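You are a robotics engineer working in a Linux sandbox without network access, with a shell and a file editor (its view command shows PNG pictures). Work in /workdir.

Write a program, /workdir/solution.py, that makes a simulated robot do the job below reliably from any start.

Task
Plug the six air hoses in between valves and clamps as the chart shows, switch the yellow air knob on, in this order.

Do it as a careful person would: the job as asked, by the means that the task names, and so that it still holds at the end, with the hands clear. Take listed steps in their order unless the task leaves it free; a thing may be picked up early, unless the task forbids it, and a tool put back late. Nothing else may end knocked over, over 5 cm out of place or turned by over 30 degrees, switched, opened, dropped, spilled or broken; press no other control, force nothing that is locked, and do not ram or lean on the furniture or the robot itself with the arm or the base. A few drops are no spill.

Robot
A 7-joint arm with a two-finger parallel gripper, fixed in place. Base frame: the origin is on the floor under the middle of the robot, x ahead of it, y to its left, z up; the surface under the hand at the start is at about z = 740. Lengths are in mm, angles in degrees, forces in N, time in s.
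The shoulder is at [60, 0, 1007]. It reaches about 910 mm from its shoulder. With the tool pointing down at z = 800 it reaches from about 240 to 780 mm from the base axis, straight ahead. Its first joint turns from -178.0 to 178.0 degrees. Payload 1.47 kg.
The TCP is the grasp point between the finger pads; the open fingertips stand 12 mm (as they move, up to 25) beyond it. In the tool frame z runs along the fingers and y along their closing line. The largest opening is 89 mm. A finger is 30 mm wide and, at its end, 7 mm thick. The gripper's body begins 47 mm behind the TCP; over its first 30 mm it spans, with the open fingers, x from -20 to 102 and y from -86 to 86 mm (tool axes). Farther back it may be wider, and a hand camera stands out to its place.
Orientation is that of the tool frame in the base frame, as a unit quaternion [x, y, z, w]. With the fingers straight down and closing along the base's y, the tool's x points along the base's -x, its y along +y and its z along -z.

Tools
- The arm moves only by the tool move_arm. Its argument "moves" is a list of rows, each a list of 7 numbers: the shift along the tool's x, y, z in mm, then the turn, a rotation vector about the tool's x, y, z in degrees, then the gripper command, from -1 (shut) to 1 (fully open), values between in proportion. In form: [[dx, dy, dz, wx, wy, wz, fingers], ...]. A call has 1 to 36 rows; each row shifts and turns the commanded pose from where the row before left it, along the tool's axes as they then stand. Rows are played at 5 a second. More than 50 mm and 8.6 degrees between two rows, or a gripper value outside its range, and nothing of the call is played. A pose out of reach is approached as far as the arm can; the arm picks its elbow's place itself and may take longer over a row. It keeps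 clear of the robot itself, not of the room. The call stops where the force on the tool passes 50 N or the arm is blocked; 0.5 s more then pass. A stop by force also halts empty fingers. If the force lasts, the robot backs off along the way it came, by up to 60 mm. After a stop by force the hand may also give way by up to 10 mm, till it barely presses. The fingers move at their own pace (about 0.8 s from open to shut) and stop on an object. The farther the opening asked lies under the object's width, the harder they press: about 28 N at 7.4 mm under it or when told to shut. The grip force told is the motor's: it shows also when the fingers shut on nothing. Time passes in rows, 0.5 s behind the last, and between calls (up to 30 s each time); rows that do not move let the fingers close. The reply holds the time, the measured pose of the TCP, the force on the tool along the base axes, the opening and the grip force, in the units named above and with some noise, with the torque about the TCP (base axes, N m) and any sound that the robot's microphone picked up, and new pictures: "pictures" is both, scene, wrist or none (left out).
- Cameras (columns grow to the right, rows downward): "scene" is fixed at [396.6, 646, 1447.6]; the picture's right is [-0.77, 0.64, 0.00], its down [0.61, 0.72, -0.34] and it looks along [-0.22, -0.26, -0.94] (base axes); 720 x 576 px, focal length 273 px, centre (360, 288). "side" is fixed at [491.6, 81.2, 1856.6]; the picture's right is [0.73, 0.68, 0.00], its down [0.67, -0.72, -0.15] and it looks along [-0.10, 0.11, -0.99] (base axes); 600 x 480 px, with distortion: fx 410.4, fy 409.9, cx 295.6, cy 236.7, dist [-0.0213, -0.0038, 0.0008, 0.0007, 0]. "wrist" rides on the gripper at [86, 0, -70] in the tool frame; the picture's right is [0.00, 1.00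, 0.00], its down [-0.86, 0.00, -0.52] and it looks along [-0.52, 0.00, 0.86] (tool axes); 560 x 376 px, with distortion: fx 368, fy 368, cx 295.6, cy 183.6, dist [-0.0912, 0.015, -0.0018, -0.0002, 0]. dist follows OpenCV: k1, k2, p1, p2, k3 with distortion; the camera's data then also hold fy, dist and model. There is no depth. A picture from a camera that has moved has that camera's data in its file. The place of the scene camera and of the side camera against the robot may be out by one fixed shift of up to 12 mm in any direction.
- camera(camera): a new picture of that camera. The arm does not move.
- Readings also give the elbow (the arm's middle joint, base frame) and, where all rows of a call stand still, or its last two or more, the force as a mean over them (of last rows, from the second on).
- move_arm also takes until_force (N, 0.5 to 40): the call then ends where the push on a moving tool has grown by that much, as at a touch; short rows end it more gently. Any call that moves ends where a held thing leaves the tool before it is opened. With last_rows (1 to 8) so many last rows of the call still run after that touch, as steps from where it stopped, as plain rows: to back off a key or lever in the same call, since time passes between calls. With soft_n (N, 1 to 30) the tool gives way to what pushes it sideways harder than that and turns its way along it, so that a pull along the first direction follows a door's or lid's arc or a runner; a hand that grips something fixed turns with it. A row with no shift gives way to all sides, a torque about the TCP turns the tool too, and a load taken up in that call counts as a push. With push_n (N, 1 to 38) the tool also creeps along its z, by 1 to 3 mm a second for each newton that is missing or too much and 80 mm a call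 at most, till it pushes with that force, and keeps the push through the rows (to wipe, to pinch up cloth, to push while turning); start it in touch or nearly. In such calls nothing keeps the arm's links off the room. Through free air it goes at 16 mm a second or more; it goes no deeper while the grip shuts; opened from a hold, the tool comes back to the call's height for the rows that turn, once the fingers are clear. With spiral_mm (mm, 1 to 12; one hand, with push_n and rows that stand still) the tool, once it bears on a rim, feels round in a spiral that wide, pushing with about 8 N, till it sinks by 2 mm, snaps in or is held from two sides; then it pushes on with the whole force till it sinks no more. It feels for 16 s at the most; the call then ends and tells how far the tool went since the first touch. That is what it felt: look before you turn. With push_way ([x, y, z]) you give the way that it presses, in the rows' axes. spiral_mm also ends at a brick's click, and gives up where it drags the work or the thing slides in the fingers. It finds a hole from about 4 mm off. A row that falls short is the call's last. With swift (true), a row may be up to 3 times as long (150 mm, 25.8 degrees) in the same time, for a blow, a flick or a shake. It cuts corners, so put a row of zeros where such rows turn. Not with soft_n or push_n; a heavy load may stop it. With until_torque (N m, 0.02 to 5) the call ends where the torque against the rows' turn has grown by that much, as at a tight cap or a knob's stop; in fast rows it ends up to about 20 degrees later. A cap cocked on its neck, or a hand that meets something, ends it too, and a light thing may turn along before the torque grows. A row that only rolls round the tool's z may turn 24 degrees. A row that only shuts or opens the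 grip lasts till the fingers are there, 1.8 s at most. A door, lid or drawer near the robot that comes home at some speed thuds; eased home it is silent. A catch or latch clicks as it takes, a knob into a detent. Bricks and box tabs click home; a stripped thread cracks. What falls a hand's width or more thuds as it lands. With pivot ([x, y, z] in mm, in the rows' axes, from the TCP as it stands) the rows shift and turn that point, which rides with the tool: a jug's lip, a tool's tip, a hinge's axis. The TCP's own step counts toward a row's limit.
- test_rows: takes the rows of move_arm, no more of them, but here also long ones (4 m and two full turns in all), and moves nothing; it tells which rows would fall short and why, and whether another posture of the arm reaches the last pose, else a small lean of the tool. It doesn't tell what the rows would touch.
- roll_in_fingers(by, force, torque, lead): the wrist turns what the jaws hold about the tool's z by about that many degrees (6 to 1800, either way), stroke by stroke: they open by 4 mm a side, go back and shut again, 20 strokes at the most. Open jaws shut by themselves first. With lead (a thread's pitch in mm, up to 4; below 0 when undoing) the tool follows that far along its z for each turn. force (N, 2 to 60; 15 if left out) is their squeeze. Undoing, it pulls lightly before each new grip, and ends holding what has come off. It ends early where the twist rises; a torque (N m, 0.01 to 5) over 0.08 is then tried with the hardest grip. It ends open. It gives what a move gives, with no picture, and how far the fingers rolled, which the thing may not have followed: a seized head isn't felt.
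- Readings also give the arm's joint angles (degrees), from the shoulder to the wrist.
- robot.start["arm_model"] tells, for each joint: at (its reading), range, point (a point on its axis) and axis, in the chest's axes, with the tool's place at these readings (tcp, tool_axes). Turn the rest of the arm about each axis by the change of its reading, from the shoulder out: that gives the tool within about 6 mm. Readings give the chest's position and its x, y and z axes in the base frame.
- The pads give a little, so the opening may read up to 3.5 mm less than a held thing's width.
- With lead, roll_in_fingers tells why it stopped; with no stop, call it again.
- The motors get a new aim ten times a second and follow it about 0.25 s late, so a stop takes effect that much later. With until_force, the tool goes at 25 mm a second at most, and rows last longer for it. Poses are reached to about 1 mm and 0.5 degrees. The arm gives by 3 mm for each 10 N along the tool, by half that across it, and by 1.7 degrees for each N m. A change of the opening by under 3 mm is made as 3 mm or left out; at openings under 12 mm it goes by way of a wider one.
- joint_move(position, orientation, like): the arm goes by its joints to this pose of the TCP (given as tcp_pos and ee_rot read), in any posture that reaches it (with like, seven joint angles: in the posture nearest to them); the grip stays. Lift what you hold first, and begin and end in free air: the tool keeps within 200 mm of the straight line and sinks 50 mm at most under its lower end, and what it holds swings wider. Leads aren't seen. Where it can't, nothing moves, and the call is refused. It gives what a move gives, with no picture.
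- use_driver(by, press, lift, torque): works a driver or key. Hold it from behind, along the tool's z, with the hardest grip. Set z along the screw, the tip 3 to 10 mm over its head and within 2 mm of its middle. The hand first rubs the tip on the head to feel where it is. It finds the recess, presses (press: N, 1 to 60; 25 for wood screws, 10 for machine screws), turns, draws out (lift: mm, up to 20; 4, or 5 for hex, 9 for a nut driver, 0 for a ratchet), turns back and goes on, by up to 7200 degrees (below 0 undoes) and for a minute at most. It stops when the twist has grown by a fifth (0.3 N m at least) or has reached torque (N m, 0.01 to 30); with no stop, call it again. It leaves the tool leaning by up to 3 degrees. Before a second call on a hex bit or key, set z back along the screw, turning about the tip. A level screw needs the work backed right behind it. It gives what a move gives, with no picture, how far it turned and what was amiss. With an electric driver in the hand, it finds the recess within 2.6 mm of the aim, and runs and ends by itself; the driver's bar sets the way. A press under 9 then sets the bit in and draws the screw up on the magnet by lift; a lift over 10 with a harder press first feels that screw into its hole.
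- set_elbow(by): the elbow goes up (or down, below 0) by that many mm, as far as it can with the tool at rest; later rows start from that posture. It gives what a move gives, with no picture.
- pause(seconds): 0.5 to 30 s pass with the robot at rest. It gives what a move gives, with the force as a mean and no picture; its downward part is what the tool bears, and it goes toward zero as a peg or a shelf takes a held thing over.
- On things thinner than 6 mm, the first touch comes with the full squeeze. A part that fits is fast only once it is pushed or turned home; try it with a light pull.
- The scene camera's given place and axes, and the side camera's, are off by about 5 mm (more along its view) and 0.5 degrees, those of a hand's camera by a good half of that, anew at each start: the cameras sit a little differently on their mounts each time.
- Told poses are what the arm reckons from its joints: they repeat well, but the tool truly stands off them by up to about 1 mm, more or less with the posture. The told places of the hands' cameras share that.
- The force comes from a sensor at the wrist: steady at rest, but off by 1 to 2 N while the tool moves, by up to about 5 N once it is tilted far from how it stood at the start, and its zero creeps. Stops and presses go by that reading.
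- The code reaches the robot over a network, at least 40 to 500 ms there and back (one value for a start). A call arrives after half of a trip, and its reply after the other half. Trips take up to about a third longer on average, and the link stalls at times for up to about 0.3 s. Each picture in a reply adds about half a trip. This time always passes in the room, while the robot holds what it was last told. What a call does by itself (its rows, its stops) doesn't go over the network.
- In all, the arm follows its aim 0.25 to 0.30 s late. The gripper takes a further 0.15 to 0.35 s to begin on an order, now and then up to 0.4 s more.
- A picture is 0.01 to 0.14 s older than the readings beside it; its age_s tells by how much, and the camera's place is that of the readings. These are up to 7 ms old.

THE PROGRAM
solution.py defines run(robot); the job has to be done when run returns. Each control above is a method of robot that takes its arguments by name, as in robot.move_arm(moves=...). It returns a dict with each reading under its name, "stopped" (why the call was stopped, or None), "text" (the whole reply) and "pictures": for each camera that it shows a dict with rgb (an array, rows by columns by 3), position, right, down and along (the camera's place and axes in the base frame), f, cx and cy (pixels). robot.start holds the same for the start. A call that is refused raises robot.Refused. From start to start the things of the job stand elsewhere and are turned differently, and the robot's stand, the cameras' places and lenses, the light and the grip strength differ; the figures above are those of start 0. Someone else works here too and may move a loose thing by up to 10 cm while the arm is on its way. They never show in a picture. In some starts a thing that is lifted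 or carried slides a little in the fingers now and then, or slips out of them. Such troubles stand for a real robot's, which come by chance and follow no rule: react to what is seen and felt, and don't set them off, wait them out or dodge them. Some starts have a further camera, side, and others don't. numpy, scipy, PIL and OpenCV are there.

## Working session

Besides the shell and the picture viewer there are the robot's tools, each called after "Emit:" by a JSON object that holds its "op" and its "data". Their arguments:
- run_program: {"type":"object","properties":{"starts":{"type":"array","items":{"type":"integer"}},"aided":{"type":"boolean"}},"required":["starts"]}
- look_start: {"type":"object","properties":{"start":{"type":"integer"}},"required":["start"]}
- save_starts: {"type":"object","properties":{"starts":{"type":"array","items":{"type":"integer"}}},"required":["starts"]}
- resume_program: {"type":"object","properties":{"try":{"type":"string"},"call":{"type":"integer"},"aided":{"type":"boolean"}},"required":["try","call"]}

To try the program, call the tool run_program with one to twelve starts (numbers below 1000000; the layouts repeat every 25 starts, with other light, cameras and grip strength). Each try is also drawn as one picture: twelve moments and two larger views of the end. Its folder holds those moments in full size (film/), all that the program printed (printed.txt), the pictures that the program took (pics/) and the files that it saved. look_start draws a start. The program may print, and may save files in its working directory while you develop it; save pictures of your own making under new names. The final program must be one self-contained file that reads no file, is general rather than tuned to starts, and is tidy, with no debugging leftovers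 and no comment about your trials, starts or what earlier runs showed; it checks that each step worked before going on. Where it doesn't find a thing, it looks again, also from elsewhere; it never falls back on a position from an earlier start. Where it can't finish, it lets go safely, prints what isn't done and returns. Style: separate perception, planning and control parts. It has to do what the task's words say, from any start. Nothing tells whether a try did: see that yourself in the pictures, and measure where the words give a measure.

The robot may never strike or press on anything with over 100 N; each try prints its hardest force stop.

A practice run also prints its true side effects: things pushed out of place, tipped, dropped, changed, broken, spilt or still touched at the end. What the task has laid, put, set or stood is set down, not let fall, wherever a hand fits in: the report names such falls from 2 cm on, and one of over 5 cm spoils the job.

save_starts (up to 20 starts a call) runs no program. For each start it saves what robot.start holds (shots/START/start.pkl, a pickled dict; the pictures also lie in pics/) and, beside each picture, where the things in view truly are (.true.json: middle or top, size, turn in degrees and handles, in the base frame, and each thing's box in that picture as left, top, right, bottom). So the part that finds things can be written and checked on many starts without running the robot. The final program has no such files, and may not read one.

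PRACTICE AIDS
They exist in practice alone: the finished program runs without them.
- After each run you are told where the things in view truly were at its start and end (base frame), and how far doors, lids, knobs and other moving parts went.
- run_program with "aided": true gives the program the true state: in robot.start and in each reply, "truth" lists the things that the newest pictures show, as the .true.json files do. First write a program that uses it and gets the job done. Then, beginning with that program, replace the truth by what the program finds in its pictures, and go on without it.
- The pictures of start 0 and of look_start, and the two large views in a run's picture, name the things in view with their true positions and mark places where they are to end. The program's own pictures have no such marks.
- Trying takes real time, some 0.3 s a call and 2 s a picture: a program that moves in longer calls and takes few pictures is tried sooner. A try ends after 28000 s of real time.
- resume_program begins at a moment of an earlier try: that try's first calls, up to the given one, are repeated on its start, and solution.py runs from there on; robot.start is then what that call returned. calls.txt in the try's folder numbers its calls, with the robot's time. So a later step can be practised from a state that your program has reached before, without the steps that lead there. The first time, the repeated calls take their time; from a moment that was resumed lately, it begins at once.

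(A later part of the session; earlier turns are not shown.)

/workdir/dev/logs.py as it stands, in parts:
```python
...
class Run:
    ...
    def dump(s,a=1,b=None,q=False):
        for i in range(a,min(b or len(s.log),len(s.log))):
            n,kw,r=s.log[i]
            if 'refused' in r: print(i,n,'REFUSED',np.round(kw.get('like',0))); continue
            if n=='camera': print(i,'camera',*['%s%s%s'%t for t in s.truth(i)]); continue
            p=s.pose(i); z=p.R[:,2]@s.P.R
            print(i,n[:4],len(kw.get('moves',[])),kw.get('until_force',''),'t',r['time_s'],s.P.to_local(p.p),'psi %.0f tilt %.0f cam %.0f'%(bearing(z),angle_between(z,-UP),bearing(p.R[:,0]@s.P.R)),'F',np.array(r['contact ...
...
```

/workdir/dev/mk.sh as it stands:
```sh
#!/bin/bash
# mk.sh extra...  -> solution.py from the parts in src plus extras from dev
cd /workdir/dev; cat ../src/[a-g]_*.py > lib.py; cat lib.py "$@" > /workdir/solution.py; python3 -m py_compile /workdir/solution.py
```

```bash
cd /workdir; cat src/c_things.py
```

```text
# Marks by which a plug is known: (station, offset across, what shows there, weight).
PLUG_MARKS = ([(5, side, "brass", 1.0) for side in (-4.5, 0, 4.5)]
              + [(13, 0, "brass", 1.5), (19, 0, "brass", 1.0), (-9, 0, "brass", -2.0),
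                 (29, 0, "brass", -1.0), (17, -8, "brass", -1.0), (17, 8, "brass", -1.0)]
              + [(s, side, "hose", 0.7) for s in (-4, -10, -16) for side in (-4.5, 0, 4.5)]
              + [(-27, 0, "hose", 0.7), (-36, 0, "hose", 0.7), (6, 0, "hose", -1.0),
                 (-32, -8, "hose", -0.5), (-32, 8, "hose", -0.5)])
MIDDLING = 0.45


def plug_likeness(view, colour, centres, axes):
    """How much the picture looks like a plug at each of these centres and axes, up to 1."""
    sideways = unit(np.cross(axes, centres - view.eye.p))
    nearer = np.cross(axes, sideways)
    score = 0
    for station, offset, what, weight in PLUG_MARKS:
        radius = sum(part[2] for part in PLUG_PARTS if part[0] <= station < part[1])
        bulge = np.sqrt(max(radius ** 2 - offset ** 2, 0))
        marks = centres + station * axes + offset * sideways + bulge * nearer
        score = score + weight * view.sample(view.maps[colour if what == "hose" else what], marks)
    return score / sum(max(mark[3], 0) for mark in PLUG_MARKS)


def plug_image(eye, rays, plug, softness):
    """The shares of brass and of hose colour that a plug gives along rays from the eye."""
    lean = rays @ plug.axis
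    slant = np.sqrt(np.maximum(1 - lean ** 2, 1e-4))
    towards = plug.centre - eye
    miss = np.abs(np.cross(rays, plug.axis) @ towards) / slant
    station = (lean * (rays @ towards) - towards @ plug.axis) / slant ** 2
    brass, hose = np.zeros(len(rays)), np.zeros(len(rays))
    for first, last, radius, is_brass in PLUG_PARTS[::-1 if lean.mean() > 0 else 1]:
        bulge = np.sqrt(np.maximum(radius ** 2 - miss ** 2, 0)) * np.abs(lean)
        beyond = (np.abs(station - (first + last) / 2) - (last - first) / 2) * slant - bulge
        cover = ramp(np.maximum(miss - radius, beyond), softness, -softness)
        hidden = cover * (ramp(miss, radius + softness, radius - softness) > 0)
        brass = np.maximum(brass, cover) if is_brass else brass * (1 - hidden)
        hose = hose * (1 - hidden) if is_brass else np.maximum(hose, cover)
    return brass, hose


def plug_patch(view, colour, plug, panel):
    """Rays round a plug in a picture, what they show, and whether that says anything of it."""
    ends = view.project(plug.at(np.array([-30.0, 22.0])))
    scale = view.focal[0] / distance(plug.centre, view.eye.p)
    mask = np.zeros(view.rgb.shape[:2], np.uint8)
    cv2.line(mask, *map(tuple, np.round(ends).astype(int).tolist()), 1, max(int(24 * scale), 3))
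    rows, columns = np.nonzero(mask * view.unhidden)
    stride = max(int(scale / 1.2), 1)
    picked = (rows % stride == 0) & (columns % stride == 0)
    rows, columns = rows[picked], columns[picked]
    if len(rows) < 20:
        return None
    rays = view.rays(np.column_stack([columns, rows]))
    reach = distance(plug.centre, view.eye.p)
    free = ((box_range(panel, PANEL_PARTS, view.eye.p, rays) > reach - 8)
            & (view.maps["blue" if colour == "red" else "red"][rows, columns] < 0.5))
    return rays, [(view.maps[what][rows, columns],
                   free & ~np.isfinite(box_range(panel, PAINTED[what], view.eye.p, rays)))
                  for what in ("brass", colour)], max(1.2 / scale, 0.8)


def fit_plug(views, colour, plug, panel, firmness=(0.02, 0.02, 0.02, 0.01, 0.01), frame=np.eye(3)):
    """Refine a plug by its outline in pictures; returns it and how well it fits, up to 1.

    The plug is held to its first place along the frame's axes, and to its first axis sideways and
    upwards, with the given firmness.
    """
    swing = np.array(across(plug.axis, frame[:, 2]))

    def moved(x):
        return Plug(plug.centre + frame @ x[:3], unit(plug.axis + np.radians(x[3:]) @ swing))

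    def pairs(x, blur):
        return [(shown[usable], seen[usable]) for view, (rays, layers, softness) in patches
                for shown, (seen, usable) in zip(
                    plug_image(view.eye.p, rays, moved(x), softness * blur), layers)]

    def misfit(x, blur):
        return np.concatenate([shown - seen for shown, seen in pairs(x, blur)] + [x * firmness])

    x = np.zeros(5)
    for blur in (2.5, 1.0):
        patches = [(view, patch) for view in views
                   if (patch := plug_patch(view, colour, moved(x), panel))]
        if not patches:
            return plug, 0.0
        x = least_squares(misfit, x, args=(blur,), x_scale=1.0, max_nfev=12, ftol=1e-4).x
    shown, seen = (np.concatenate(side) for side in zip(*pairs(x, 1.0)))
    return moved(x), float(np.minimum(shown, seen).sum() / (shown.sum() + 20))


def pinched(plug):
    """A plug in the tool's frame, once the pads have centred it."""
    return Plug(plug.centre * [1, 0, 1], unit(plug.axis * [1, 0, 1]))


def fit_held_plug(view, colour, grip, panel):
    """How a plug lies in the fingers, and how well that fits the picture."""
    sight = unit(grip.centre - LENS_PLACE)
    frame = view.hand.R @ np.column_stack([sight, np.cross([0, 1, 0], sight), [0, 1, 0]])
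    plug, fit = fit_plug([view], colour, grip.to_world(view.hand), panel, (2, 0.05, 2, 1, 2), frame)
    return plug.to_local(view.hand), fit


def distinct(centres, axes, scores, least, most):
    """The best of many guesses at plugs, none of which overlaps a better one."""
    stations, found = np.linspace(-14, 14, 8), []
    spines = centres[:, None] + stations[:, None] * axes[:, None]
    left = np.nonzero(scores > least)[0]
    while len(left) and len(found) < most:
        best = left[scores[left].argmax()]
        found.append(Plug(centres[best], axes[best]))
        left = left[distance(spines[left, :, None], spines[best]).min(axis=(1, 2)) > 7]
    return found


def bright_pixels(image, stride):
    rows, columns = np.nonzero(image[::stride, ::stride] > 0.6)
    return np.column_stack([columns, rows]) * stride


def guess_lying_plugs(view, colour, panel):
    """Centres, axes and likeness of plugs that may lie where a picture shows brass."""
    pixels = bright_pixels(view.maps["brass"], max(int(500 / (view.eye.p[2] - BENCH_Z)), 1))
    rays = view.rays(pixels) if len(pixels) else np.empty((0, 3))
    collars = view.eye.p + rays * ((panel.p[2] + LYING_Z - view.eye.p[2]) / rays[:, 2:])
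    local = panel.to_local(collars)
    collars = collars[(rays[:, 2] < 0) & (local[:, 0] > BENCH_FRONT - 20)
                      & (box_distance(local, PAINTED["brass"]) > 15)][:3000]
    ways = np.array([heading(angle) for angle in range(0, 360, 5)])
    axes = np.tile(ways, (len(collars), 1))
    centres = np.repeat(collars, len(ways), axis=0) - 5 * axes
    return centres, axes, plug_likeness(view, colour, centres, axes)


def find_lying_plugs(views, colour, panel):
    """The plugs of a colour that lie on the bench."""
    guesses = zip(*(guess_lying_plugs(view, colour, panel) for view in views))
    return distinct(*map(np.concatenate, guesses), 0.6, 8)


def common_places(views, images, panel, zone):
    """Places in a zone that are bright in the images of two views."""
    heights = panel.p[2] + np.arange(LYING_Z - 2, 1000, 2.0)
    places = [np.empty((0, 3))]
    for (view, image), (other, its_image) in itertools.combinations(zip(views, images), 2):
        pixels = bright_pixels(image, 2)
        if len(pixels):
            rays = view.rays(pixels[::len(pixels) // 2000 + 1])[:, None]
            points = view.eye.p + rays * (heights[:, None] - view.eye.p[2]) / rays[..., 2:]
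            places.append(points[other.sample(cv2.dilate(its_image, None), points) > 0.5])
    places = np.unique(np.round(np.vstack(places) / 3), axis=0) * 3
    local = panel.to_local(places)
    places = places[(box_distance(local, PANEL_PARTS) > 2) & (box_distance(local, [zone]) < 0)]
    return places[::len(places) // 800 + 1]


def plug_hints(views, colour, panel, seated, zone):
    """Places where a loose plug may have its collar or its sleeve, and that part's station."""
    rims = [(u - 6, u + 6, v - 6, v + 6, z, z + 7) for u, v, z in (PORTS[port] for port in seated)]
    brass = [view.maps["brass"] * (view.outline(panel, PAINTED["brass"] + rims) == 0)
             for view in views]
    disc = cv2.getStructuringElement(cv2.MORPH_ELLIPSE, (9, 9))
    thick = [cv2.erode(view.maps[colour], disc) for view in views]
    collars, sleeves = (common_places(views, images, panel, zone) for images in (brass, thick))
    return np.vstack([collars, sleeves]), np.repeat([6.0, -9.0], [len(collars), len(sleeves)])


def find_loose_plugs(views, colour, panel, seated, zone):
    """The plugs of a colour in a zone but in no port, from pictures from different sides.

    Returns (sureness, plug), the surest first.
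    """
    homes = np.reshape([PORTS[port] + SEATED_HEIGHT * UP for port in seated], (-1, 3))

    def possible(centres, axes):
        middles, ends = panel.to_local(centres), panel.to_local(centres + 12 * axes)
        return ((distance(middles[..., None, :], homes).min(axis=-1, initial=99) > 14)
                & (box_distance(ends, PANEL_PARTS) > -5) & (ends[..., 2] > BENCH_Z))

    def likeness(centres, axes):
        each = [plug_likeness(view, colour, centres, axes) for view in views]
        return np.sort(each, axis=0)[-2:].mean(axis=0)

    places, stations = plug_hints(views, colour, panel, seated, zone)
    ways = np.array([np.sin(tilt) * heading(angle) - np.cos(tilt) * UP
                     for tilt in np.radians(np.arange(0.1, 140, 10))
                     for angle in np.arange(0, 360, 10 / np.sin(tilt))])
    axes = np.tile(ways, (len(places), 1))
    centres = (places[:, None] - stations[:, None, None] * ways).reshape(-1, 3)
    for station in (-30, -15):
        marks = centres + station * axes
        kept = sum(view.sample(view.maps[colour], marks) > 0.5 for view in views) > 1
        centres, axes = centres[kept], axes[kept]
    kept = possible(centres, axes)
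    centres, axes, found = centres[kept], axes[kept], []
    for guess in distinct(centres, axes, likeness(centres, axes), 0.55, 10):
        plug, fit = fit_plug(views, colour, guess, panel)
        sureness = (fit + likeness(plug.centre, plug.axis)) / 2
        if (min(fit, sureness) > 0.52 and possible(plug.centre, plug.axis)
                and all(distance(plug.centre, other.centre) > 8 for _, other in found)):
            found.append((sureness, plug))
    return sorted(found, key=lambda pair: -pair[0])


def shows_no_plug(view, plug):
    """Whether a picture shows that a plug which should be here is not."""
    spine = plug.at(np.linspace(-30, -12, 10))
    coloured = cv2.dilate(np.maximum(view.maps["red"], view.maps["blue"]), None)
    in_sight = view.sample(view.unhidden, spine).min() > 0.9
    return in_sight and view.sample(coloured, spine).mean() < 0.4


def knob_angle(view, panel):
    """Where the knob's mark points in the panel's frame (0 is off, 90 on); None if it is hidden."""
    angles = np.arange(-180, 180, 2)
    marks = np.array([[KNOB + radius * heading(angle) + offset * heading(angle + 90)
                       for radius in range(7, 17) for offset in (-3.6, 0, 3.6)]
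                      for angle in angles])
    shine = np.log(view.sample(view.rgb, panel.to_world(marks))[..., 0] + 8)
    left, middle, right = np.median(shine.reshape(len(angles), -1, 3), axis=1).T
    contrast = cv2.blur(np.minimum(left, right) - middle, (1, 3))[:, 0]
    return float(angles[contrast.argmax()]) if contrast.max() > 0.1 else None


@dataclass
class Hose:
    """A hose: its plugs, its middle line from the first on, and where others cross it.

    Its side is 1 where the other leg belongs on the left, looking along the first plug; else -1.
    Where its own legs cross, hooked tells how clearly the first lies under the other (or over it,
    below 0).
    """
    plugs: tuple
    line: np.ndarray
    side: int
    crossed: list = ()
    hooked: float = 0.0

    def reversed(self):
        return Hose(self.plugs[::-1], self.line[::-1], -self.side,
                    [(len(self.line) - 1 - place, above) for place, above in self.crossed],
                    -self.hooked)

    @property
    def untwisted(self):
        """Whether it lies as an open U, so that it is known how it will hang."""
        half = len(self.line) // 2
        return (len(self.plugs) == 2
                and distance(self.line[:half - 6, None], self.line[half + 6:]).min() > 18)

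    @property
    def warp(self):
        """By how much a lasting bend keeps it from the side on which it should hang."""
        plug = self.plugs[0]
        aside = self.side * (self.line.mean(axis=0) - plug.centre) @ np.cross(UP, plug.axis)
        return max(14 - aside, 0.0) * self.untwisted


def bend_side(line):
    return -1 if wrapped(np.diff(bearing(np.diff(line, axis=0)))).sum() > 0 else 1


def hose_ridges(view, colour):
    """An image that is brightest along the middle of hoses, and middling behind the fingers."""
    shine = view.rgb[..., 0 if colour == "red" else 2]
    solid = view.maps[colour] > 0.9
    level = np.percentile(shine[solid], 70) if solid.any() else 255.0
    ridges = cv2.GaussianBlur(view.maps[colour] * np.minimum(shine / level, 1), (0, 0), 1.0)
    return np.where(view.unhidden > 0, ridges, MIDDLING).astype(np.float32)


def trace_leg(ridges, plug, height, sense):
    """Likely courses of a hose from a plug to the top of its bend: (scores, lines, bearings)."""
    step = HOSE_LENGTH / 2 / len(HOSE_BENDS)
    lines = np.append(plug.at(-PLUG_TIP)[:2], height)[None, None]
    bearings, scores = np.array([bearing(-plug.axis)]), np.zeros(1)
    choices = np.array([-20, -12, -7, -3.5, -1.5, 0, 1.5, 3.5, 7, 12, 20])
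    for k, usual in enumerate(sense * HOSE_BENDS):
        parent = np.repeat(np.arange(len(lines)), len(choices))
        extra = np.tile(choices, len(lines))
        onward = bearings[parent] + usual + extra
        way = np.column_stack([np.cos(np.radians(onward)), np.sin(np.radians(onward)), 0 * extra])
        place = lines[parent, -1] + step * way
        total = (scores[parent] + ridges(place) + ridges(place - step / 2 * way)
                 - (0.015 if k > 1 else 0.002) * np.abs(extra) * np.minimum(np.abs(extra), 10))
        order = np.argsort(-total)[:1500]
        cells = np.round(place[order, :2] / 1.5) @ [1e6, 1e3] + np.round(onward[order] / 4)
        best = order[np.sort(np.unique(cells, return_index=True)[1])[:250]]
        lines = np.concatenate([lines[parent[best]], place[best, None]], axis=1)
        bearings, scores = onward[best], total[best]
    return scores, lines, bearings


def join_legs(leg, other):
    """The best whole line from two sets of legs that bend towards each other, and its score."""
    (worth, lines, ways), (other_worth, other_lines, other_ways) = leg, other
    apart = distance(lines[:, None, -1], other_lines[:, -1])
    kink = np.abs(wrapped(ways[:, None] - other_ways + 180))
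    total = (worth[:, None] + other_worth - 0.6 * np.maximum(apart - 5, 0)
             - 0.1 * np.maximum(kink - 15, 0))
    a, b = np.unravel_index(total.argmax(), total.shape)
    top = (lines[a, -1] + other_lines[b, -1]) / 2
    return total[a, b], np.vstack([lines[a, :-1], top, other_lines[b, -2::-1]])


def trace_hoses(views, colour, plugs, panel):
    """Pair plugs by following their hoses to where they meet."""
    images, height = [hose_ridges(view, colour) for view in views], panel.p[2] + BENCH_Z + 4

    def ridges(points):
        return np.max([view.sample(image, points) for view, image in zip(views, images)], axis=0)

    legs = [{sense: trace_leg(ridges, plug, height, sense) for sense in (1, -1)} for plug in plugs]
    joined = {(i, j): max((join_legs(legs[i][sense], legs[j][-sense]) for sense in (1, -1)),
                          key=lambda join: join[0])
              for i, j in itertools.combinations(range(len(plugs)), 2)}
    sets = [pairs for count in range(4) for pairs in itertools.combinations(joined, count)
            if len(set(sum(pairs, ()))) == 2 * count]
    best = max(sets, key=lambda pairs: sum(joined[pair][0] - 55 for pair in pairs))
    return [Hose((plugs[i], plugs[j]), joined[i, j][1], bend_side(joined[i, j][1]))
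            for i, j in best]


def trace_strand(ridges, plug, guess):
    """Likely courses of a hose through the air, from a plug on, near a guess at its whole line.

    Returns (scores, lines) for each number of steps.
    """
    step = HOSE_LENGTH / (len(guess) - 1)
    bends = np.array([0 * UP] + [size * heading(angle) for size in (0.08, 0.17, 0.3, 0.48)
                                 for angle in range(0, 360, 36)])
    strands, ways = [(np.zeros(1), plug.at(-PLUG_TIP)[None, None])], -plug.axis[None]
    for k, expected in enumerate(guess[1:], 1):
        scores, lines = strands[-1]
        aside = unit(np.cross(ways, [0.6, 0.5, 0.3]))
        onward = unit(ways[:, None] + bends @ np.stack([aside, np.cross(ways, aside), ways], 1))
        places = lines[:, None, -1] + step * onward
        total = (scores[:, None] + ridges(places) - 3 * (bends ** 2).sum(axis=1)
                 - 0.004 * distance(places, expected)
                 - np.maximum(distance(places, guess[-1]) + k * step - HOSE_LENGTH, 0)).ravel()
        order = np.argsort(-total)[:6000]
        places, onward = places.reshape(-1, 3), onward.reshape(-1, 3)
        cells = np.round(np.hstack([places[order] / 3, onward[order] * 4]))
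        best = order[np.sort(np.unique(cells, axis=0, return_index=True)[1])[:400]]
        lines = np.concatenate([lines[best // len(bends)], places[best, None]], axis=1)
        strands.append((total[best], lines))
        ways = onward[best]
    return strands


def join_strands(strand, other):
    """The best line from two sets of strands that meet: (score, line, gap between them)."""
    (worth, lines), (other_worth, other_lines) = strand, other
    ways, other_ways = (unit(each[:, -1] - each[:, -2]) for each in (lines, other_lines))
    apart = distance(lines[:, None, -1], other_lines[:, -1])
    total = worth[:, None] + other_worth - 0.4 * apart - 4 * ways @ other_ways.T
    a, b = np.unravel_index(total.argmax(), total.shape)
    return total[a, b], np.vstack([lines[a], other_lines[b, -2::-1]]), apart[a, b]


def trace_arch(views, colour, plug, other, guess):
    """The middle line of the hose between two plugs, from a guess at it; None if none shows."""
    images = [hose_ridges(view, colour) - MIDDLING for view in views]

    def ridges(points):
        return sum(view.sample(image, points) for view, image in zip(views, images))

    pairs = zip(trace_strand(ridges, plug, guess), trace_strand(ridges, other, guess[::-1])[::-1])
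    score, line, gap = max((join_strands(*pair) for pair in list(pairs)[4:-1:4]),
                           key=lambda join: join[0])
    return line if gap < 15 and score > 0 else None


def crossings(line, other):
    """Where two lines cross, as fractional places in each."""
    a, b = line[:-1, None, :2], other[None, :-1, :2]
    da, db = np.diff(line, axis=0)[:, None, :2], np.diff(other, axis=0)[None, :, :2]

    def cross(first, second):
        return first[..., 0] * second[..., 1] - first[..., 1] * second[..., 0]

    s, t = cross(b - a, db) / (cross(da, db) + 1e-9), cross(b - a, da) / (cross(da, db) + 1e-9)
    return [(i + s[i, j], j + t[i, j])
            for i, j in zip(*np.nonzero((s >= 0) & (s < 1) & (t >= 0) & (t < 1)))]


def along_line(line, places):
    return np.stack([np.interp(places, np.arange(len(line)), part) for part in line.T], axis=-1)


def shading_break(view, colour, line, place):
    """How sharply the shading changes along a hose near a place; the upper hose's does not."""
    points = along_line(line, place + np.linspace(-2.2, 2.2, 41)) + 3 * UP
    sideways = np.cross(unit(np.gradient(points, axis=0)), UP)
    band = points[:, None] + sideways[:, None] * np.linspace(-1.5, 1.5, 5)[:, None]
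    shine = np.log(view.sample(view.rgb, band)[..., 0 if colour == "red" else 2] + 5)
    return float(np.abs(shine[4:] - shine[:-4]).mean())


def overlaps(views, colour, line, other):
    """Where another line crosses one: (place, how clearly this one is on top, or below 0 under)."""
    found = []
    for place, its in crossings(line, other):
        around = along_line(line, place + np.arange(-2, 3))
        view = max(views, key=lambda view: view.sample(view.unhidden, around).sum())
        found.append((place, np.log(shading_break(view, colour, other, its)
                                    / shading_break(view, colour, line, place))))
    return found


def find_hoses(views, colour, panel):
    """The hoses of a colour on the bench, and all plugs seen there."""
    plugs = find_lying_plugs(views, colour, panel)
    hoses = trace_hoses(views, colour, plugs, panel)
    for hose in hoses:
        hose.crossed = [crossing for other in hoses if other is not hose
                        for crossing in overlaps(views, colour, hose.line, other.line)]
        legs = np.array_split(hose.line, 2)
        hose.hooked = -sum(above for _, above in overlaps(views, colour, *legs))
    return hoses, plugs
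```

```bash
cd /workdir/dev; cat logs.py; cat tap.py; cat x12.py; cat ctx.py; cat resume.py
```

```text
from lib import *
import pickle, glob
def read(run):
    return pickle.load(open(f'/workdir/runs/{run}/log.pkl','rb'))
def views_of(log, mount=np.zeros(6), white=np.ones(3), P=None):
    out=[]; last=None
    for i,(name,kw,r) in enumerate(log):
        if 'tcp_pos' in r: last=r
        if i and 'wrist' in r.get('pictures',{}):
            v=View(r['pictures']['wrist'],Pose(np.array(last['tcp_pos']),Rotation.from_quat(last['ee_rot']).as_matrix()),last['finger_gap']); v.correct(mount,white,P); v.call=i; out.append(v)
    return out
def surveys():
    for d in sorted(glob.glob('/workdir/runs/00[89]_*')):
        run=d.split('/')[-1]; log,notes=read(run); p,R,mount,white=notes[0]
        vs=views_of(log,mount,white); 
        yield run.split('start')[1], Pose(p,R), vs, ({'blue':vs[3:5],'red':vs[6:8]} if len(vs)==8 else {'blue':vs[3:4],'red':vs[5:6]})
def sheet(ims,cols,name='a'):
    h=max(i.shape[0] for i in ims); w=max(i.shape[1] for i in ims); M=np.zeros((h*-(-len(ims)//cols),w*cols,3),np.uint8)
    for k,i in enumerate(ims): M[k//cols*h:k//cols*h+i.shape[0],k%cols*w:k%cols*w+i.shape[1]]=np.clip(i,0,255)
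    cv2.imwrite(f'/workdir/tmp/{name}.png',M[...,::-1])
def label(im,t):
    im=np.ascontiguousarray(np.clip(im,0,255).astype(np.uint8)); cv2.putText(im,str(t),(3,16),0,0.55,(255,255,0),2); return im
np.set_printoptions(suppress=True, precision=1, linewidth=200)
def thaw(x):
    if isinstance(x,tuple) and len(x)==2 and isinstance(x[0],str) and isinstance(x[1],dict) and x[0] in globals(): 
        try: return globals()[x[0]](**{k:thaw(v) for k,v in x[1].items()})
        except TypeError: return {k:thaw(v) for k,v in x[1].items()}
    if isinstance(x,tuple) and len(x)==6 and isinstance(x[0],str) and x[0]=='room':
        r=Room(thaw(x[1])); r.seated,r.arches=x[2:4]; r.loose_arches=x[4] if isinstance(x[4],dict) else {}; return r
    if isinstance(x,(list,tuple)): return type(x)(thaw(v) for v in x)
    if isinstance(x,dict): return {k:thaw(v) for k,v in x.items()}
    return x
class Run:
    def __init__(s,run):
        s.name=run; s.log,notes=read(run); s.notes=[(n,a,thaw(args),thaw(r),b) for n,a,args,r,b in notes]
        fp=[n for n in s.notes if n[0]=='fit_panel']; s.P,s.mount=fp[-1][3]; s.white=[n for n in s.notes if n[0]=='plate_white'][-1][3]
        s.views={v.call:v for v in views_of(s.log,s.mount,s.white,s.P)}
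    def pose(s,i):
        while 'tcp_pos' not in s.log[i][2]: i-=1
        r=s.log[i][2]; return Pose(np.array(r['tcp_pos']),Rotation.from_quat(r['ee_rot']).as_matrix())
    def of(s,name): return [n for n in s.notes if n[0]==name]
    def truth(s,i,zmin=752): return [(t['name'][0],s.P.to_local(np.array(t['centre'])).round(),t['tilt']) for t in s.log[i][2].get('truth',[]) if 'plug' in t['name'] and t['centre'][2]>zmin]
    def dump(s,a=1,b=None,q=False):
        for i in range(a,min(b or len(s.log),len(s.log))):
            n,kw,r=s.log[i]
            if 'refused' in r: print(i,n,'REFUSED',np.round(kw.get('like',0))); continue
            if n=='camera': print(i,'camera',*['%s%s%s'%t for t in s.truth(i)]); continue
            p=s.pose(i); z=p.R[:,2]@s.P.R
            print(i,n[:4],len(kw.get('moves',[])),kw.get('until_force',''),'t',r['time_s'],s.P.to_local(p.p),'psi %.0f tilt %.0f cam %.0f'%(bearing(z),angle_between(z,-UP),bearing(p.R[:,0]@s.P.R)),'F',np.array(r['contact_force'])@s.P.R,'gap',r['finger_gap'],r.get('heard',''),(r['stopped'] or '')[:60],np.round(r['joint angles']).astype(int) if q else '')
    def pics(s,calls,cols=3,scale=1,name='a'):
        sheet([label(cv2.resize(s.views[c].rgb,None,fx=scale,fy=scale),c) for c in calls],cols,name)
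def story(r,a=0,b=10**6):
    """events and changes of the plugs over the panel"""
    ev={}
    for n in r.notes:
        if n[0] in ('plug_in_first','plug_in_second','unplug','replug','grasp','seat_plug','set_down','recover','switch_on','check_plugs'):
            ev.setdefault(n[1],[]).insert(0,n[0]+(' '+''.join(n[2][2]) if n[0]=='seat_plug' else ''))
            if isinstance(n[3],tuple) and n[3] and isinstance(n[3][0],str) and n[3][0]=='Setback' and n[0] in('plug_in_first','plug_in_second','switch_on'): ev.setdefault(n[4],[]).insert(0,'!!'+n[3][1][:40])
    last={}
    for i,(n,kw,x) in enumerate(r.log):
        if not a<=i<b: continue
        out=list(ev.get(i,[]))
        for c,p,t in r.truth(i):
            if abs(p[1])>200: continue
            key=next((k for k,v in last.items() if v[0]==c and distance(v[1],p)<1.8 and abs(v[2]-t)<5),None)
            if key is None: out.append('%s(%d,%d,%d)%d'%(c,*p,t)); last={k:v for k,v in last.items() if not(v[0]==c and distance(v[1],p)<8)}; last[i,len(out)]=(c,p,t)
        if x.get('heard'): out.append(str(x['heard']))
        if out: print(i,' '.join(out),end=' | ')
    print()
def arches(r,a=0,b=10**6):
    """changes of the hoses over the panel: centroid, top"""
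    last=[]
    for i,(n,kw,x) in enumerate(r.log):
        if not a<=i<b: continue
        out=[]
        for t in x.get('truth',[]):
            if 'air hose' in t['name']:
                c=r.P.to_local(np.array(t['centre'])); k=np.append(c,t['top_z'])
                if abs(c[1])<200 and 760<c[2]<960 and not any(n==t['name'] and distance(k,o)<7 for n,o in last):
                    last=[(n,o) for n,o in last if not(n==t['name'] and distance(k,o)<25)]+[(t['name'],k)]; out.append('%s(%d,%d,%d)^%d'%(t['name'][0],*k))
        if out: print(i,*out,end=' | ')
    print()

# ---- dev only ----
import pickle, time, traceback
NOTES = []
class Tap:
    def __init__(s, robot):
        s._r = robot; s.start = robot.start; s.Refused = robot.Refused; s.log = [('start', {}, robot.start)]; s.t0 = time.time()
    def __getattr__(s, name):
        f = getattr(s._r, name)
        def call(**kw):
            try: r = f(**kw)
            except s.Refused as e:
                s.log.append((name, kw, {'refused': str(e)})); print('REFUSED', name, str(e)[:100]); raise
            s.log.append((name, kw, r)); return r
        return call
def _plain(x, d=0):
    if isinstance(x, View): return ('view', getattr(x, 'call', None))
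    if isinstance(x, Room): return ('room', _plain(x.panel), set(x.seated), dict(x.arches), dict(x.loose_arches), None)
    if hasattr(x, '__dataclass_fields__'): return (type(x).__name__, {k: _plain(getattr(x, k)) for k in x.__dataclass_fields__})
    if isinstance(x, (list, tuple)): return type(x)(_plain(v) for v in x)
    if isinstance(x, dict): return {k: _plain(v) for k, v in x.items()}
    if isinstance(x, set): return set(x)
    if isinstance(x, (Job, Arm)): return None
    return x
_depth = [0]
def _spy(f, name, deep=True):
    def g(*a, **k):
        n = len(TAP.log); args = _plain(a); t = time.process_time(); _depth[0] += deep
        try: r = f(*a, **k)
        except Setback as e:
            NOTES.append((name, n, args, ('Setback', str(e)), len(TAP.log))); raise
        finally: _depth[0] -= deep
        if not _depth[0]: NOTES.append((name, n, args, _plain(r), len(TAP.log)))
        return r
    return g
for _n in 'trace_arch fit_panel plate_white read_chart find_hoses fit_plug fit_held_plug find_loose_plugs knob_angle plan_pick plan_fetch plan_placings plan_transfer plan_knob plan_replugging'.split() + globals().get('SPIED', []):
    if _n in globals(): globals()[_n] = _spy(globals()[_n], _n)
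for _c in (Job, Arm):
    for _n in 'grasp enter_port set_down seat_plug plug_in_first plug_in_second switch_on push_home resists recover shut_on replug place check_plugs withdraw'.split():
        if hasattr(_c, _n): setattr(_c, _n, _spy(getattr(_c, _n), _n, False))
_look = Arm.look
def _l(self):
    v = _look(self); v.call = len(TAP.log) - 1; return v
Arm.look = _l
_run = run
def run(robot):
    global TAP
    TAP = t = Tap(robot)
    try: _run(t)
    except Exception: print(traceback.format_exc()[-900:])
    finally:
        last = [r for _, _, r in t.log if 'time_s' in r][-1]
        print('real %.0f cpu %.0f robot %.0f calls %d' % (time.time() - t.t0, time.process_time(), last['time_s'], len(t.log)))
        pickle.dump((t.log, NOTES), open('log.pkl', 'wb'))
def run(robot):
    job = make_job(robot); job.half_of = lambda colour: 1 if colour == 'blue' else -1
    room = job.room
    for port in sorted(room.seated):
        if port not in room.loose_arches and not any(port in k for k in room.arches):
            room.seat_first(port, Plug(room.place(*LANDING), -UP))
    job.find_panel = lambda: None
    job.find_chart = lambda: {'1': 'B', '2': 'A', '3': 'C'}
    try:
        job.do(); print('Done')
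    except Setback as s: print('gave up', s)

def make_job(robot):
    robot.start.setdefault('pictures', {})
    job = Job(robot); job.overviews = {}
    room = job.room = Room(Pose(np.array([435.84766, 365.94257, -0.82195]), Rotation.from_matrix(np.array([[0.70861, -0.7056, 0.0], [0.7056, 0.70861, 0.0], [0.0, 0.0, 1.0]])).as_matrix()))
    job.arm.panel = room.panel; job.arm.mount, job.arm.white = np.array([1.53206, -1.52682, -1.30358, -0.1521, -0.06977, -0.0786]), np.array([1.0132800340652466, 0.9962400197982788, 0.9904800057411194])
    job.arm.opening = 0.0 if job.arm.gap < 17 else job.arm.gap
    room.seated = {('1', 'red'), ('B', 'red'), ('A', 'blue'), ('2', 'blue'), ('2', 'red'), ('A', 'red'), ('1', 'blue'), ('C', 'blue'), ('B', 'blue')}; room.loose_arches = {}
    for a, b in [(('1', 'blue'), ('B', 'blue')), (('A', 'blue'), ('2', 'blue')), (('1', 'red'), ('B', 'red')), (('2', 'red'), ('A', 'red'))]: room.arches[a, b] = arch_beads(room.seated_plug(a), room.seated_plug(b))
    NOTES.append(('fit_panel', 0, (), _plain((room.panel, job.arm.mount)), 0)); NOTES.append(('plate_white', 0, (), job.arm.white, 0))
    return job
LANDING=(30,-190,763)
# resume.py run call  -> ctx.py with make_job(robot) holding the state of that moment
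import sys
from logs import *
r=Run(sys.argv[1]); call=int(sys.argv[2])
rooms=[(n[1],a) for n in r.notes for a in n[2] if isinstance(a,Room)]
before=[x for x in rooms if x[0]<=call+1]; room=max(before or rooms[:1],key=lambda x:x[0])[1]
seated=set(room.seated)
for n in r.of('seat_plug'):
    if n[4]<=call+1 and n[3] is None: seated.add(n[2][2])
L=lambda x: 'None' if x is None else 'np.array(%s)'%np.round(x,5).tolist()
open('ctx.py','w').write(f'''
def make_job(robot):
    robot.start.setdefault('pictures', {{}})
    job = Job(robot); job.overviews = {{}}
    room = job.room = Room(Pose({L(r.P.p)}, Rotation.from_matrix({L(r.P.R)}).as_matrix()))
    job.arm.panel = room.panel; job.arm.mount, job.arm.white = {L(r.mount)}, {L(r.white)}
    job.arm.opening = 0.0 if job.arm.gap < 17 else job.arm.gap
    room.seated = {seated!r}; room.loose_arches = {{{', '.join('%r: %s'%(k,L(v)) for k,v in room.loose_arches.items())}}}
    for a, b in {list(room.arches)!r}: room.arches[a, b] = arch_beads(room.seated_plug(a), room.seated_plug(b))
    NOTES.append(('fit_panel', 0, (), _plain((room.panel, job.arm.mount)), 0)); NOTES.append(('plate_white', 0, (), job.arm.white, 0))
    return job
''')
print('seated',seated)
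```

```bash
cd /workdir/dev; ./mk.sh tap.py; python3 -c "
from logs import *
r=Run('039_start66'); r.dump(120,200)
print([ (n[0],n[1]) for n in r.notes if n[1]>115])
"; cat ../runs/039_start66/printed.txt | tail
```

```text
120 move 1  t 1207.0 [  99.3 -128.1  832.9] psi 75 tilt 52 cam -105 F [-2.  -0.5  1.8] gap 14.3   
121 move 1  t 1207.9 [  99.5 -128.1  832.2] psi 75 tilt 52 cam -105 F [-1.1  0.1  3.3] gap 14.3   
122 move 1  t 1208.8 [  99.7 -128.   831.4] psi 75 tilt 52 cam -105 F [-2.5  1.1  5.3] gap 14.3   
123 move 9  t 1211.3 [  99.1 -128.6  828.1] psi 75 tilt 52 cam -105 F [-1.   1.8  3.1] gap 14.3   
124 move 1  t 1212.2 [  99.1 -128.7  828. ] psi 75 tilt 51 cam -105 F [-2.7  2.4  7.2] gap 14.3   
125 move 1  t 1213.1 [  98.9 -129.1  826.5] psi 75 tilt 52 cam -106 F [-4.1  2.7 13.2] gap 14.3   
126 move 9  t 1215.6 [  98.7 -129.3  821.8] psi 75 tilt 51 cam -105 F [0.1 2.2 8.1] gap 14.3 snap  
127 move 1  t 1216.5 [  98.7 -129.3  821.8] psi 75 tilt 51 cam -105 F [2.7 2.  2.4] gap 14.3   
128 move 1  t 1218.2 [  98.6 -129.2  821.7] psi 75 tilt 51 cam -105 F [-0.9 -0.5 -0.6] gap 28.1   
129 move 13 6 t 1228.2 [  83.8 -181.4 1024.8] psi 75 tilt 51 cam -106 F [-0.9 -0.5 -0.7] gap 28.4   
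130 join 0  t 1230.9 [-171.5 -161.  1027.6] psi 40 tilt 23 cam -140 F [-0.9 -0.2 -0.5] gap 28.1   
131 move 1  t 1232.6 [-171.3 -160.7 1027.5] psi 40 tilt 23 cam -140 F [-0.5 -0.1 -0.7] gap 88.3   
132 camera b[ 33.  -1. 798.]1 b[-32.  47. 800.]1 b[-32.  -1. 800.]1 b[ 33. 111. 798.]1 b[  34. -112.  798.]1 b[-32. -49. 801.]2 r[103.  -1. 798.]2 r[-70.  47. 803.]2 r[-69.  -0. 800.]2 r[103. 112. 798.]0
133 join 0  t 1235.3 [-125.5   91.4 1062.2] psi -45 tilt 42 cam 26 F [-0.2  0.6 -1.2] gap 88.8   
134 join 0  t 1236.8 [-145.1  213.3 1003.2] psi -21 tilt 54 cam 62 F [-0.4  0.8 -1.3] gap 88.3   
135 camera b[ 33.  -1. 798.]1 b[-32.  47. 800.]1 b[-32.  -1. 800.]1 b[ 33. 111. 798.]1 b[  34. -112.  798.]1 b[-32. -49. 801.]2 r[103.  -1. 798.]2 r[-70.  47. 803.]2 r[-69.  -0. 800.]2 r[103. 112. 798.]0
136 join 0  t 1239.2 [ -28.6   80.1 1063.3] psi -48 tilt 17 cam 20 F [-0.3  0.3 -0.8] gap 88.3   
137 join 0  t 1240.8 [  68.1 -154.6 1096.6] psi 61 tilt 35 cam -1 F [-1.1 -0.6 -1.1] gap 88.3   
138 camera b[ 33.  -1. 798.]1 b[-32.  47. 800.]1 b[-32.  -1. 800.]1 b[ 33. 111. 798.]1 b[  34. -112.  798.]1 b[-32. -49. 801.]2 r[103.  -1. 798.]2 r[-70.  47. 803.]2 r[-69.  -0. 800.]2 r[103. 112. 798.]0
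139 join 0  t 1243.5 [   5.  -388.8 1129.2] psi -50 tilt 50 cam -13 F [-0.3  0.4 -0.8] gap 88.8   
140 join 0  t 1245.5 [ -98.4 -190.1 1092.9] psi -7 tilt 65 cam 6 F [-0.4  1.1 -1.8] gap 88.3   
141 join 0  t 1246.7 [-164.4 -130.2  977. ] psi 0 tilt 51 cam 0 F [-0.5  0.5 -1.2] gap 88.3   
142 camera b[ 33.  -1. 798.]1 b[-32.  47. 800.]1 b[-32.  -1. 800.]1 b[ 33. 111. 798.]1 b[  34. -112.  798.]1 b[-32. -49. 801.]2 r[103.  -1. 798.]2 r[-70.  47. 803.]2 r[-69.  -0. 800.]2 r[103. 112. 798.]0
143 join 0  t 1249.0 [-113.4 -169.1 1076.3] psi -15 tilt 63 cam -26 F [-0.5  0.8 -1.4] gap 88.3   
144 join 0  t 1251.8 [ -66.3 -130.  1035.5] psi -0 tilt 15 cam -180 F [-0.3  0.1 -0.8] gap 88.8   
145 move 1  t 1253.3 [ -66.4 -130.2 1035.8] psi -0 tilt 15 cam -180 F [-0.6 -0.  -0.9] gap 28.4   
146 move 6  t 1255.2 [ -66.4 -129.4  856.4] psi 0 tilt 15 cam -180 F [-0.7  0.1 -0.2] gap 28.4   
147 move 1  t 1256.2 [ -66.7 -130.   847.2] psi -0 tilt 15 cam 180 F [-0.2  0.2  1. ] gap 28.4   
148 move 8 4 t 1258.2 [ -65.3 -130.2  834.2] psi 1 tilt 15 cam 180 F [-0.7  0.4  3.2] gap 28.4  stopped in row 6: the force on the tool changed by as much a 
149 move 1  t 1259.1 [ -65.7 -129.8  834.9] psi 1 tilt 15 cam 180 F [0.4 0.6 2.4] gap 28.4   
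150 move 12 6 t 1268.3 [ -84.1 -129.  1040.7] psi 0 tilt 15 cam 180 F [-0.4  0.2 -1. ] gap 28.4   
151 join 0  t 1271.2 [-146.3 -114.4 1007.6] psi -1 tilt 58 cam -31 F [-0.1  1.1 -1.4] gap 28.4   
152 join 0  t 1272.4 [-163.9 -130.2  976.9] psi -0 tilt 51 cam -0 F [-0.2  0.6 -1.3] gap 28.4   
153 move 1  t 1274.1 [-163.7 -130.3  977.3] psi -0 tilt 51 cam 0 F [-0.3  0.8 -1.3] gap 88.8   
154 camera b[ 33.  -1. 798.]1 b[-32.  47. 800.]1 b[-32.  -1. 800.]1 b[ 33. 111. 798.]1 b[  34. -112.  798.]1 b[-32. -50. 801.]2 r[103.  -1. 798.]2 r[-70.  47. 803.]2 r[-69.  -0. 800.]2 r[103. 112. 798.]0
155 join 0  t 1276.5 [ -68.2 -162.6 1092.8] psi -17 tilt 63 cam -43 F [-0.4  0.9 -1.5] gap 88.8   
156 join 0  t 1279.5 [ -69.5 -135.1 1034.8] psi 32 tilt 30 cam -148 F [-0.6 -0.1 -0.9] gap 88.8   
157 move 1  t 1281.2 [ -69.4 -135.  1034.6] psi 32 tilt 30 cam -148 F [-0.5  0.1 -0.8] gap 28.1   
158 move 7  t 1283.3 [ -69.7 -135.1  854.2] psi 32 tilt 30 cam -148 F [-1.3 -0.2  0. ] gap 28.1   
159 move 1  t 1284.2 [ -69.6 -135.3  845.2] psi 32 tilt 30 cam -148 F [-1.1 -0.1  0.1] gap 28.1   
160 move 8 4 t 1286.6 [ -69.6 -134.6  819.6] psi 32 tilt 30 cam -148 F [-0.5 -0.5 -0.3] gap 28.4  stopped in row 8: the force on the tool changed by as much a 
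161 move 1  t 1287.5 [ -70.  -134.3  820.1] psi 32 tilt 30 cam -148 F [-0.6 -0.7 -0.4] gap 28.4   
162 move 12 6 t 1292.3 [ -99.  -150.   898.3] psi 32 tilt 30 cam -148 F [ 3.6  2.5 -3.2] gap 28.1  stopped in row 7: the force on the tool changed by as much a 
163 move 5  t 1294.0 [ -87.1 -147.3  855.9] psi 32 tilt 30 cam -148 F [-0.6  0.1 -0.7] gap 28.1   
164 move 13 6 t 1303.3 [-120.9 -118.  1040.9] psi 31 tilt 30 cam -148 F [-0.6 -0.  -0.8] gap 28.1   
165 join 0  t 1305.6 [-125.  -288.1 1046.1] psi -41 tilt 47 cam -101 F [-0.6  0.9 -2. ] gap 28.1   
166 join 0  t 1307.8 [-164.8 -129.8  977.2] psi -0 tilt 51 cam -0 F [-0.8  0.5 -1.3] gap 28.1   
167 move 1  t 1309.7 [-163.4 -130.2  977.2] psi 0 tilt 51 cam 0 F [-0.4  0.7 -1.4] gap 88.8   
168 camera b[ 33.  -1. 798.]1 b[-32.  47. 800.]1 b[-32.  -1. 800.]1 b[ 33. 111. 798.]1 b[  34. -112.  798.]1 b[-32. -50. 801.]2 r[103.  -1. 798.]2 r[-70.  47. 803.]2 r[-69.  -0. 800.]2 r[103. 112. 798.]0
169 join 0  t 1311.8 [-114.  -167.3 1082.4] psi -14 tilt 63 cam -31 F [-0.7  0.8 -1.5] gap 88.8   
170 join 0  t 1314.5 [ -66.6 -129.5 1036.1] psi -0 tilt 15 cam 180 F [-0.4  0.1 -0.5] gap 88.8   
171 move 1  t 1316.4 [ -66.6 -130.  1036. ] psi 0 tilt 15 cam -180 F [-0.3 -0.  -0.7] gap 28.1   
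172 move 6  t 1318.3 [ -67.3 -130.3  856.4] psi 0 tilt 15 cam -180 F [-0.5  0.4 -0.6] gap 28.4   
173 move 1  t 1319.2 [ -67.  -130.5  847.3] psi 0 tilt 15 cam -180 F [-0.3  0.3  0.1] gap 28.4   
174 move 8 4 t 1321.5 [ -67.1 -128.8  816.9] psi 0 tilt 15 cam -180 F [-0.3  0.4  1.7] gap 28.4   
175 move 1  t 1324.2 [ -67.7 -130.3  816.6] psi -1 tilt 15 cam 180 F [-1.9 -1.8  1.8] gap 11.9   
176 move 35  t 1332.1 [ -61.6 -136.3  816.8] psi 92 tilt 15 cam -90 F [-0.9 -0.5  0.2] gap 11.9 click stopped in row 35: the torque grew by the amount asked; the  
177 move 1  t 1333.3 [ -61.6 -136.4  816.9] psi 91 tilt 15 cam -90 F [-1.  -0.7 -0.2] gap 27.5   
178 move 11 6 t 1337.2 [ -60.8 -136.1  885.5] psi 92 tilt 15 cam -90 F [ 1.3 -0.4 -3.3] gap 28.1  stopped in row 4: the force on the tool changed by as much a 
179 move 1  t 1338.2 [ -60.9 -135.9  885.3] psi 92 tilt 15 cam -90 F [ 1.3 -0.5 -3.1] gap 28.1   
180 move 8 6 t 1340.4 [ -60.  -140.8  908.8] psi 93 tilt 15 cam -90 F [ 2.5  1.1 -5.2] gap 27.3  stopped in row 2: the force on the tool changed by as much a 
181 move 2  t 1341.5 [ -60.5 -143.   917.1] psi 93 tilt 15 cam -89 F [  8.5   5.  -15.2] gap 26.7   
182 move 8 6 t 1342.8 [ -60.9 -140.6  916.2] psi 94 tilt 15 cam -90 F [ 4.7  2.7 -8.5] gap 26.7  stopped in row 2: the force on the tool changed by as much a 
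183 move 1  t 1343.7 [ -59.4 -143.   920. ] psi 93 tilt 15 cam -89 F [  8.8   5.4 -15.7] gap 26.7   
184 move 9 6 t 1345.0 [ -59.9 -141.3  917.5] psi 94 tilt 15 cam -90 F [ 4.8  2.6 -9.1] gap 26.7  stopped in row 2: the force on the tool changed by as much a 
185 move 1  t 1345.9 [ -59.4 -143.   920.1] psi 93 tilt 15 cam -90 F [  8.5   5.3 -14.9] gap 26.7   
186 move 8 6 t 1347.3 [ -59.9 -144.7  923.7] psi 94 tilt 15 cam -90 F [ 4.7  2.7 -8.7] gap 26.7  stopped in row 2: the force on the tool changed by as much a 
187 move 1  t 1348.2 [ -60.4 -145.6  923.1] psi 92 tilt 15 cam -89 F [ 5.2  3.1 -9.4] gap 26.7   
188 move 8 6 t 1349.6 [ -60.6 -143.   922.5] psi 95 tilt 15 cam -90 F [ 3.8  1.8 -7. ] gap 27.3  stopped in row 2: the force on the tool changed by as much a 
189 move 1  t 1350.5 [ -60.8 -144.6  923.1] psi 92 tilt 15 cam -90 F [ 5.4  3.5 -9.2] gap 27.3   
190 move 8  t 1352.8 [ -62.9 -149.  1037.6] psi 91 tilt 15 cam -89 F [-0.9 -0.1 -1.5] gap 28.1 pop, pop  
191 join 0  t 1355.0 [-100.7 -353.8 1048.4] psi -60 tilt 41 cam -75 F [-0.2  0.6 -1.1] gap 28.1   
192 join 0  t 1357.0 [-141.  -136.1 1006.9] psi -4 tilt 57 cam -18 F [-0.4  0.6 -1.3] gap 28.1   
193 join 0  t 1358.1 [-163.5 -130.1  976.8] psi -0 tilt 51 cam -0 F [-0.5  0.6 -1.4] gap 28.1   
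194 move 1  t 1360.0 [-163.8 -130.5  976.6] psi -0 tilt 51 cam -0 F [-0.6  0.6 -1.3] gap 88.3   
195 camera b[ 33.  -1. 798.]1 b[-32.  47. 800.]1 b[-32.  -1. 800.]1 b[ 33. 111. 798.]1 r[103.  -1. 798.]2 r[-70.  47. 803.]2 r[-69.  -0. 800.]2 r[103. 112. 798.]0
[('push_home', 124), ('withdraw', 128), ('check_plugs', 130), ('knob_angle', 143), ('plan_knob', 143), ('switch_on', 139), ('withdraw', 149), ('recover', 149), ('knob_angle', 155), ('plan_knob', 155), ('switch_on', 151), ('withdraw', 161), ('recover', 161), ('knob_angle', 169), ('plan_knob', 169), ('shut_on', 175), ('switch_on', 165), ('withdraw', 179), ('recover', 179), ('knob_angle', 196), ('switch_on', 191)]
Setback at the air knob: the fingers met something
Setback at the air knob: the fingers met something
Setback at the air knob: the arm was stopped: stopped in row 4: the force on the tool changed by as much as was asked; the commanded pose now lies on the row's line, as far along as the tool got
Done
real 850 cpu 30 robot 1360 calls 196
```

```bash
cd /workdir; sed -n 1,140p src/a_geometry.py
```

```text
"""Plug six air hoses in between valves and clamps as the chart shows, then turn the air on.

Lengths are in mm, angles in degrees, forces in N. The file has five parts: the known shapes of
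robot and panel, perception, planning, control, and the job itself.
"""
import copy
import itertools
from collections import Counter
from dataclasses import dataclass
from functools import cached_property, lru_cache

import cv2
import numpy as np
from scipy.optimize import least_squares
from scipy.sparse.csgraph import dijkstra
from scipy.spatial.transform import Rotation

# =================================================================================================
# Shapes and kinematics
# =================================================================================================

UP = np.array([0.0, 0.0, 1.0])
BENCH_Z = 740.0

# The panel's frame: u runs from the valves to the clamps, v to the left, z is the base frame's.
VALVES = {"1": 48.0, "2": 0.0, "3": -48.0}
CLAMPS = {"A": 112.0, "B": 0.0, "C": -112.0}
PORTS = {(name, colour): np.array([u, v, 791.3])
         for name, v in VALVES.items() for colour, u in (("red", -70.0), ("blue", -32.0))}
PORTS.update({(name, colour): np.array([u, v, 790.0])
              for name, v in CLAMPS.items() for colour, u in (("red", 103.0), ("blue", 33.0))})
KNOB = np.array([-62.0, -130.0, 806.0])
KNOB_WIDTH = 12.0

# Solid parts as (u from, u to, v from, v to, z from, z to).
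PANEL_PARTS = [(-118, 172, -170, 170, 700, 750), (-90, -12, -76, 76, 700, 764),
               (-86, -38, -154, -106, 700, 777), (-68, -56, -106, -76, 700, 768),
               (-70, 260, -188, -170, 700, 751)]
for _v in VALVES.values():
    PANEL_PARTS += [(-89, -13, _v - 20, _v + 20, 700, 791), (-113, -89, _v - 12, _v + 12, 700, 783)]
for _v in CLAMPS.values():
    PANEL_PARTS += [(18, 118, _v - 18, _v + 18, 700, 790), (118, 140, _v - 6, _v + 6, 700, 777),
                    (136, 153, _v - 7, _v + 7, 700, 819), (136, 178, _v - 7, _v + 7, 804, 819)]
CLAMP_ROW = (18, 153, -130, 130, 700, 790)
PLATE_MIDDLE = (-114, 168, -166, 166, 749, 750)
BENCH_FRONT = -212.0
CHART_FOOT = 185.0

# Parts of the panel that share a colour with the plugs.
PAINTED = {colour: [(u - 15, u + 15, v - 15, v + 15, z - 1, z + 1)
                    for (_, tint), (u, v, z) in PORTS.items() if tint == colour]
           for colour in ("red", "blue")}
PAINTED["red"] += [(132, 182, v - 11, v + 11, 762, 823) for v in CLAMPS.values()]
PAINTED["brass"] = [(-90, -34, -158, -102, 748, 810), (-71, -53, -106, -74, 752, 772)]

# A plug from hose to tip: (station from, station to, radius, whether it is brass).
PLUG_PARTS = [(-40.0, -23.0, 3.0, False), (-23.0, -18.5, 5.3, False), (-18.5, 1.0, 7.0, False),
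              (1.0, 9.0, 7.5, True), (9.0, 21.0, 3.3, True), (21.0, 23.0, 2.2, True)]
PLUG_TIP = 23.0
PLUG_WIDTH = 14.4
SEATED_HEIGHT = 8.0
LYING_Z = BENCH_Z + 8.0
HOSE_RADIUS = 3.0
HOSE_LENGTH = 378.0
# How far a resting hose turns in each of 30 steps from a plug to the top of its bend.
HOSE_BENDS = np.interp(np.arange(30), [12, 19, 23, 29], [0.0, 1.2, 11.0, 11.5])

FULL_GAP = 88.7
LENS_PLACE = np.array([86.0, 0.0, -70.0])
LENS_AXES = np.array([[0.0, 1.0, 0.0], [-0.856, 0.0, -0.517], [-0.517, 0.0, 0.856]])

SHOULDER = np.array([60.0, 0.0, 1007.0])
MAST = np.array([-99.0, 174.0])
LINK_TWIST = np.radians([0, -90, 90, 90, 90, 90, -90])
LINK_A = np.array([0, 0, 0, 52.5, 77.5, 0, 76.0])
LINK_D = np.array([0, 0, 293.0, 0, 342.5, 0, 247.0])
UPPER_ARM, FOREARM = np.hypot(LINK_A[3], LINK_D[2]), np.hypot(LINK_A[4], LINK_D[4])
ELBOW_BULGE = 45.0
JOINT_SIGN = np.array([1, 1, 1, -1, 1, 1, 1])
JOINT_ZERO = np.array([0, 0, 0, 180, 0, 0, 0])
JOINT_RANGE = np.array([[-175.0, 175], [-116, 118], [-175, 175], [-3, 181], [-175, 175],
                        [-95, 178], [-175, 175]])


def unit(v):
    v = np.asarray(v, float)
    return v / (np.linalg.norm(v, axis=-1, keepdims=True) + 1e-12)


def distance(a, b):
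    return np.linalg.norm(np.asarray(a) - b, axis=-1)


def segment_points(a, b, count):
    shares = np.linspace(0, 1, count)[:, None]
    return a[..., None, :] + shares * (b - a)[..., None, :]


def heading(angle):
    return np.array([np.cos(np.radians(angle)), np.sin(np.radians(angle)), 0.0])


def bearing(v):
    return np.degrees(np.arctan2(v[..., 1], v[..., 0]))


def wrapped(angle):
    return (angle + 180.0) % 360.0 - 180.0


def angle_between(a, b):
    return np.degrees(np.arccos(np.clip(np.sum(unit(a) * unit(b), axis=-1), -1, 1)))


def turn(axis, angle):
    return Rotation.from_rotvec(unit(axis) * np.radians(angle)).as_matrix()


def across(axis, upward=UP):
    """Two unit vectors square to an axis and to each other, the first also square to upward."""
    first = unit(np.cross(axis, upward if abs(axis @ upward) < 0.99 else np.roll(upward, 1)))
    return first, np.cross(axis, first)


@dataclass
class Pose:
    """A place and the axes (columns) of the tool or of the panel, in the base frame."""
    p: np.ndarray
    R: np.ndarray

    def shifted(self, by):
        return Pose(self.p + by, self.R)

    def raised(self, by):
        return self.shifted(by * UP)

    def turned(self, R, about):
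        return Pose(about + R @ (self.p - about), R @ self.R)

    def to_world(self, points):
```

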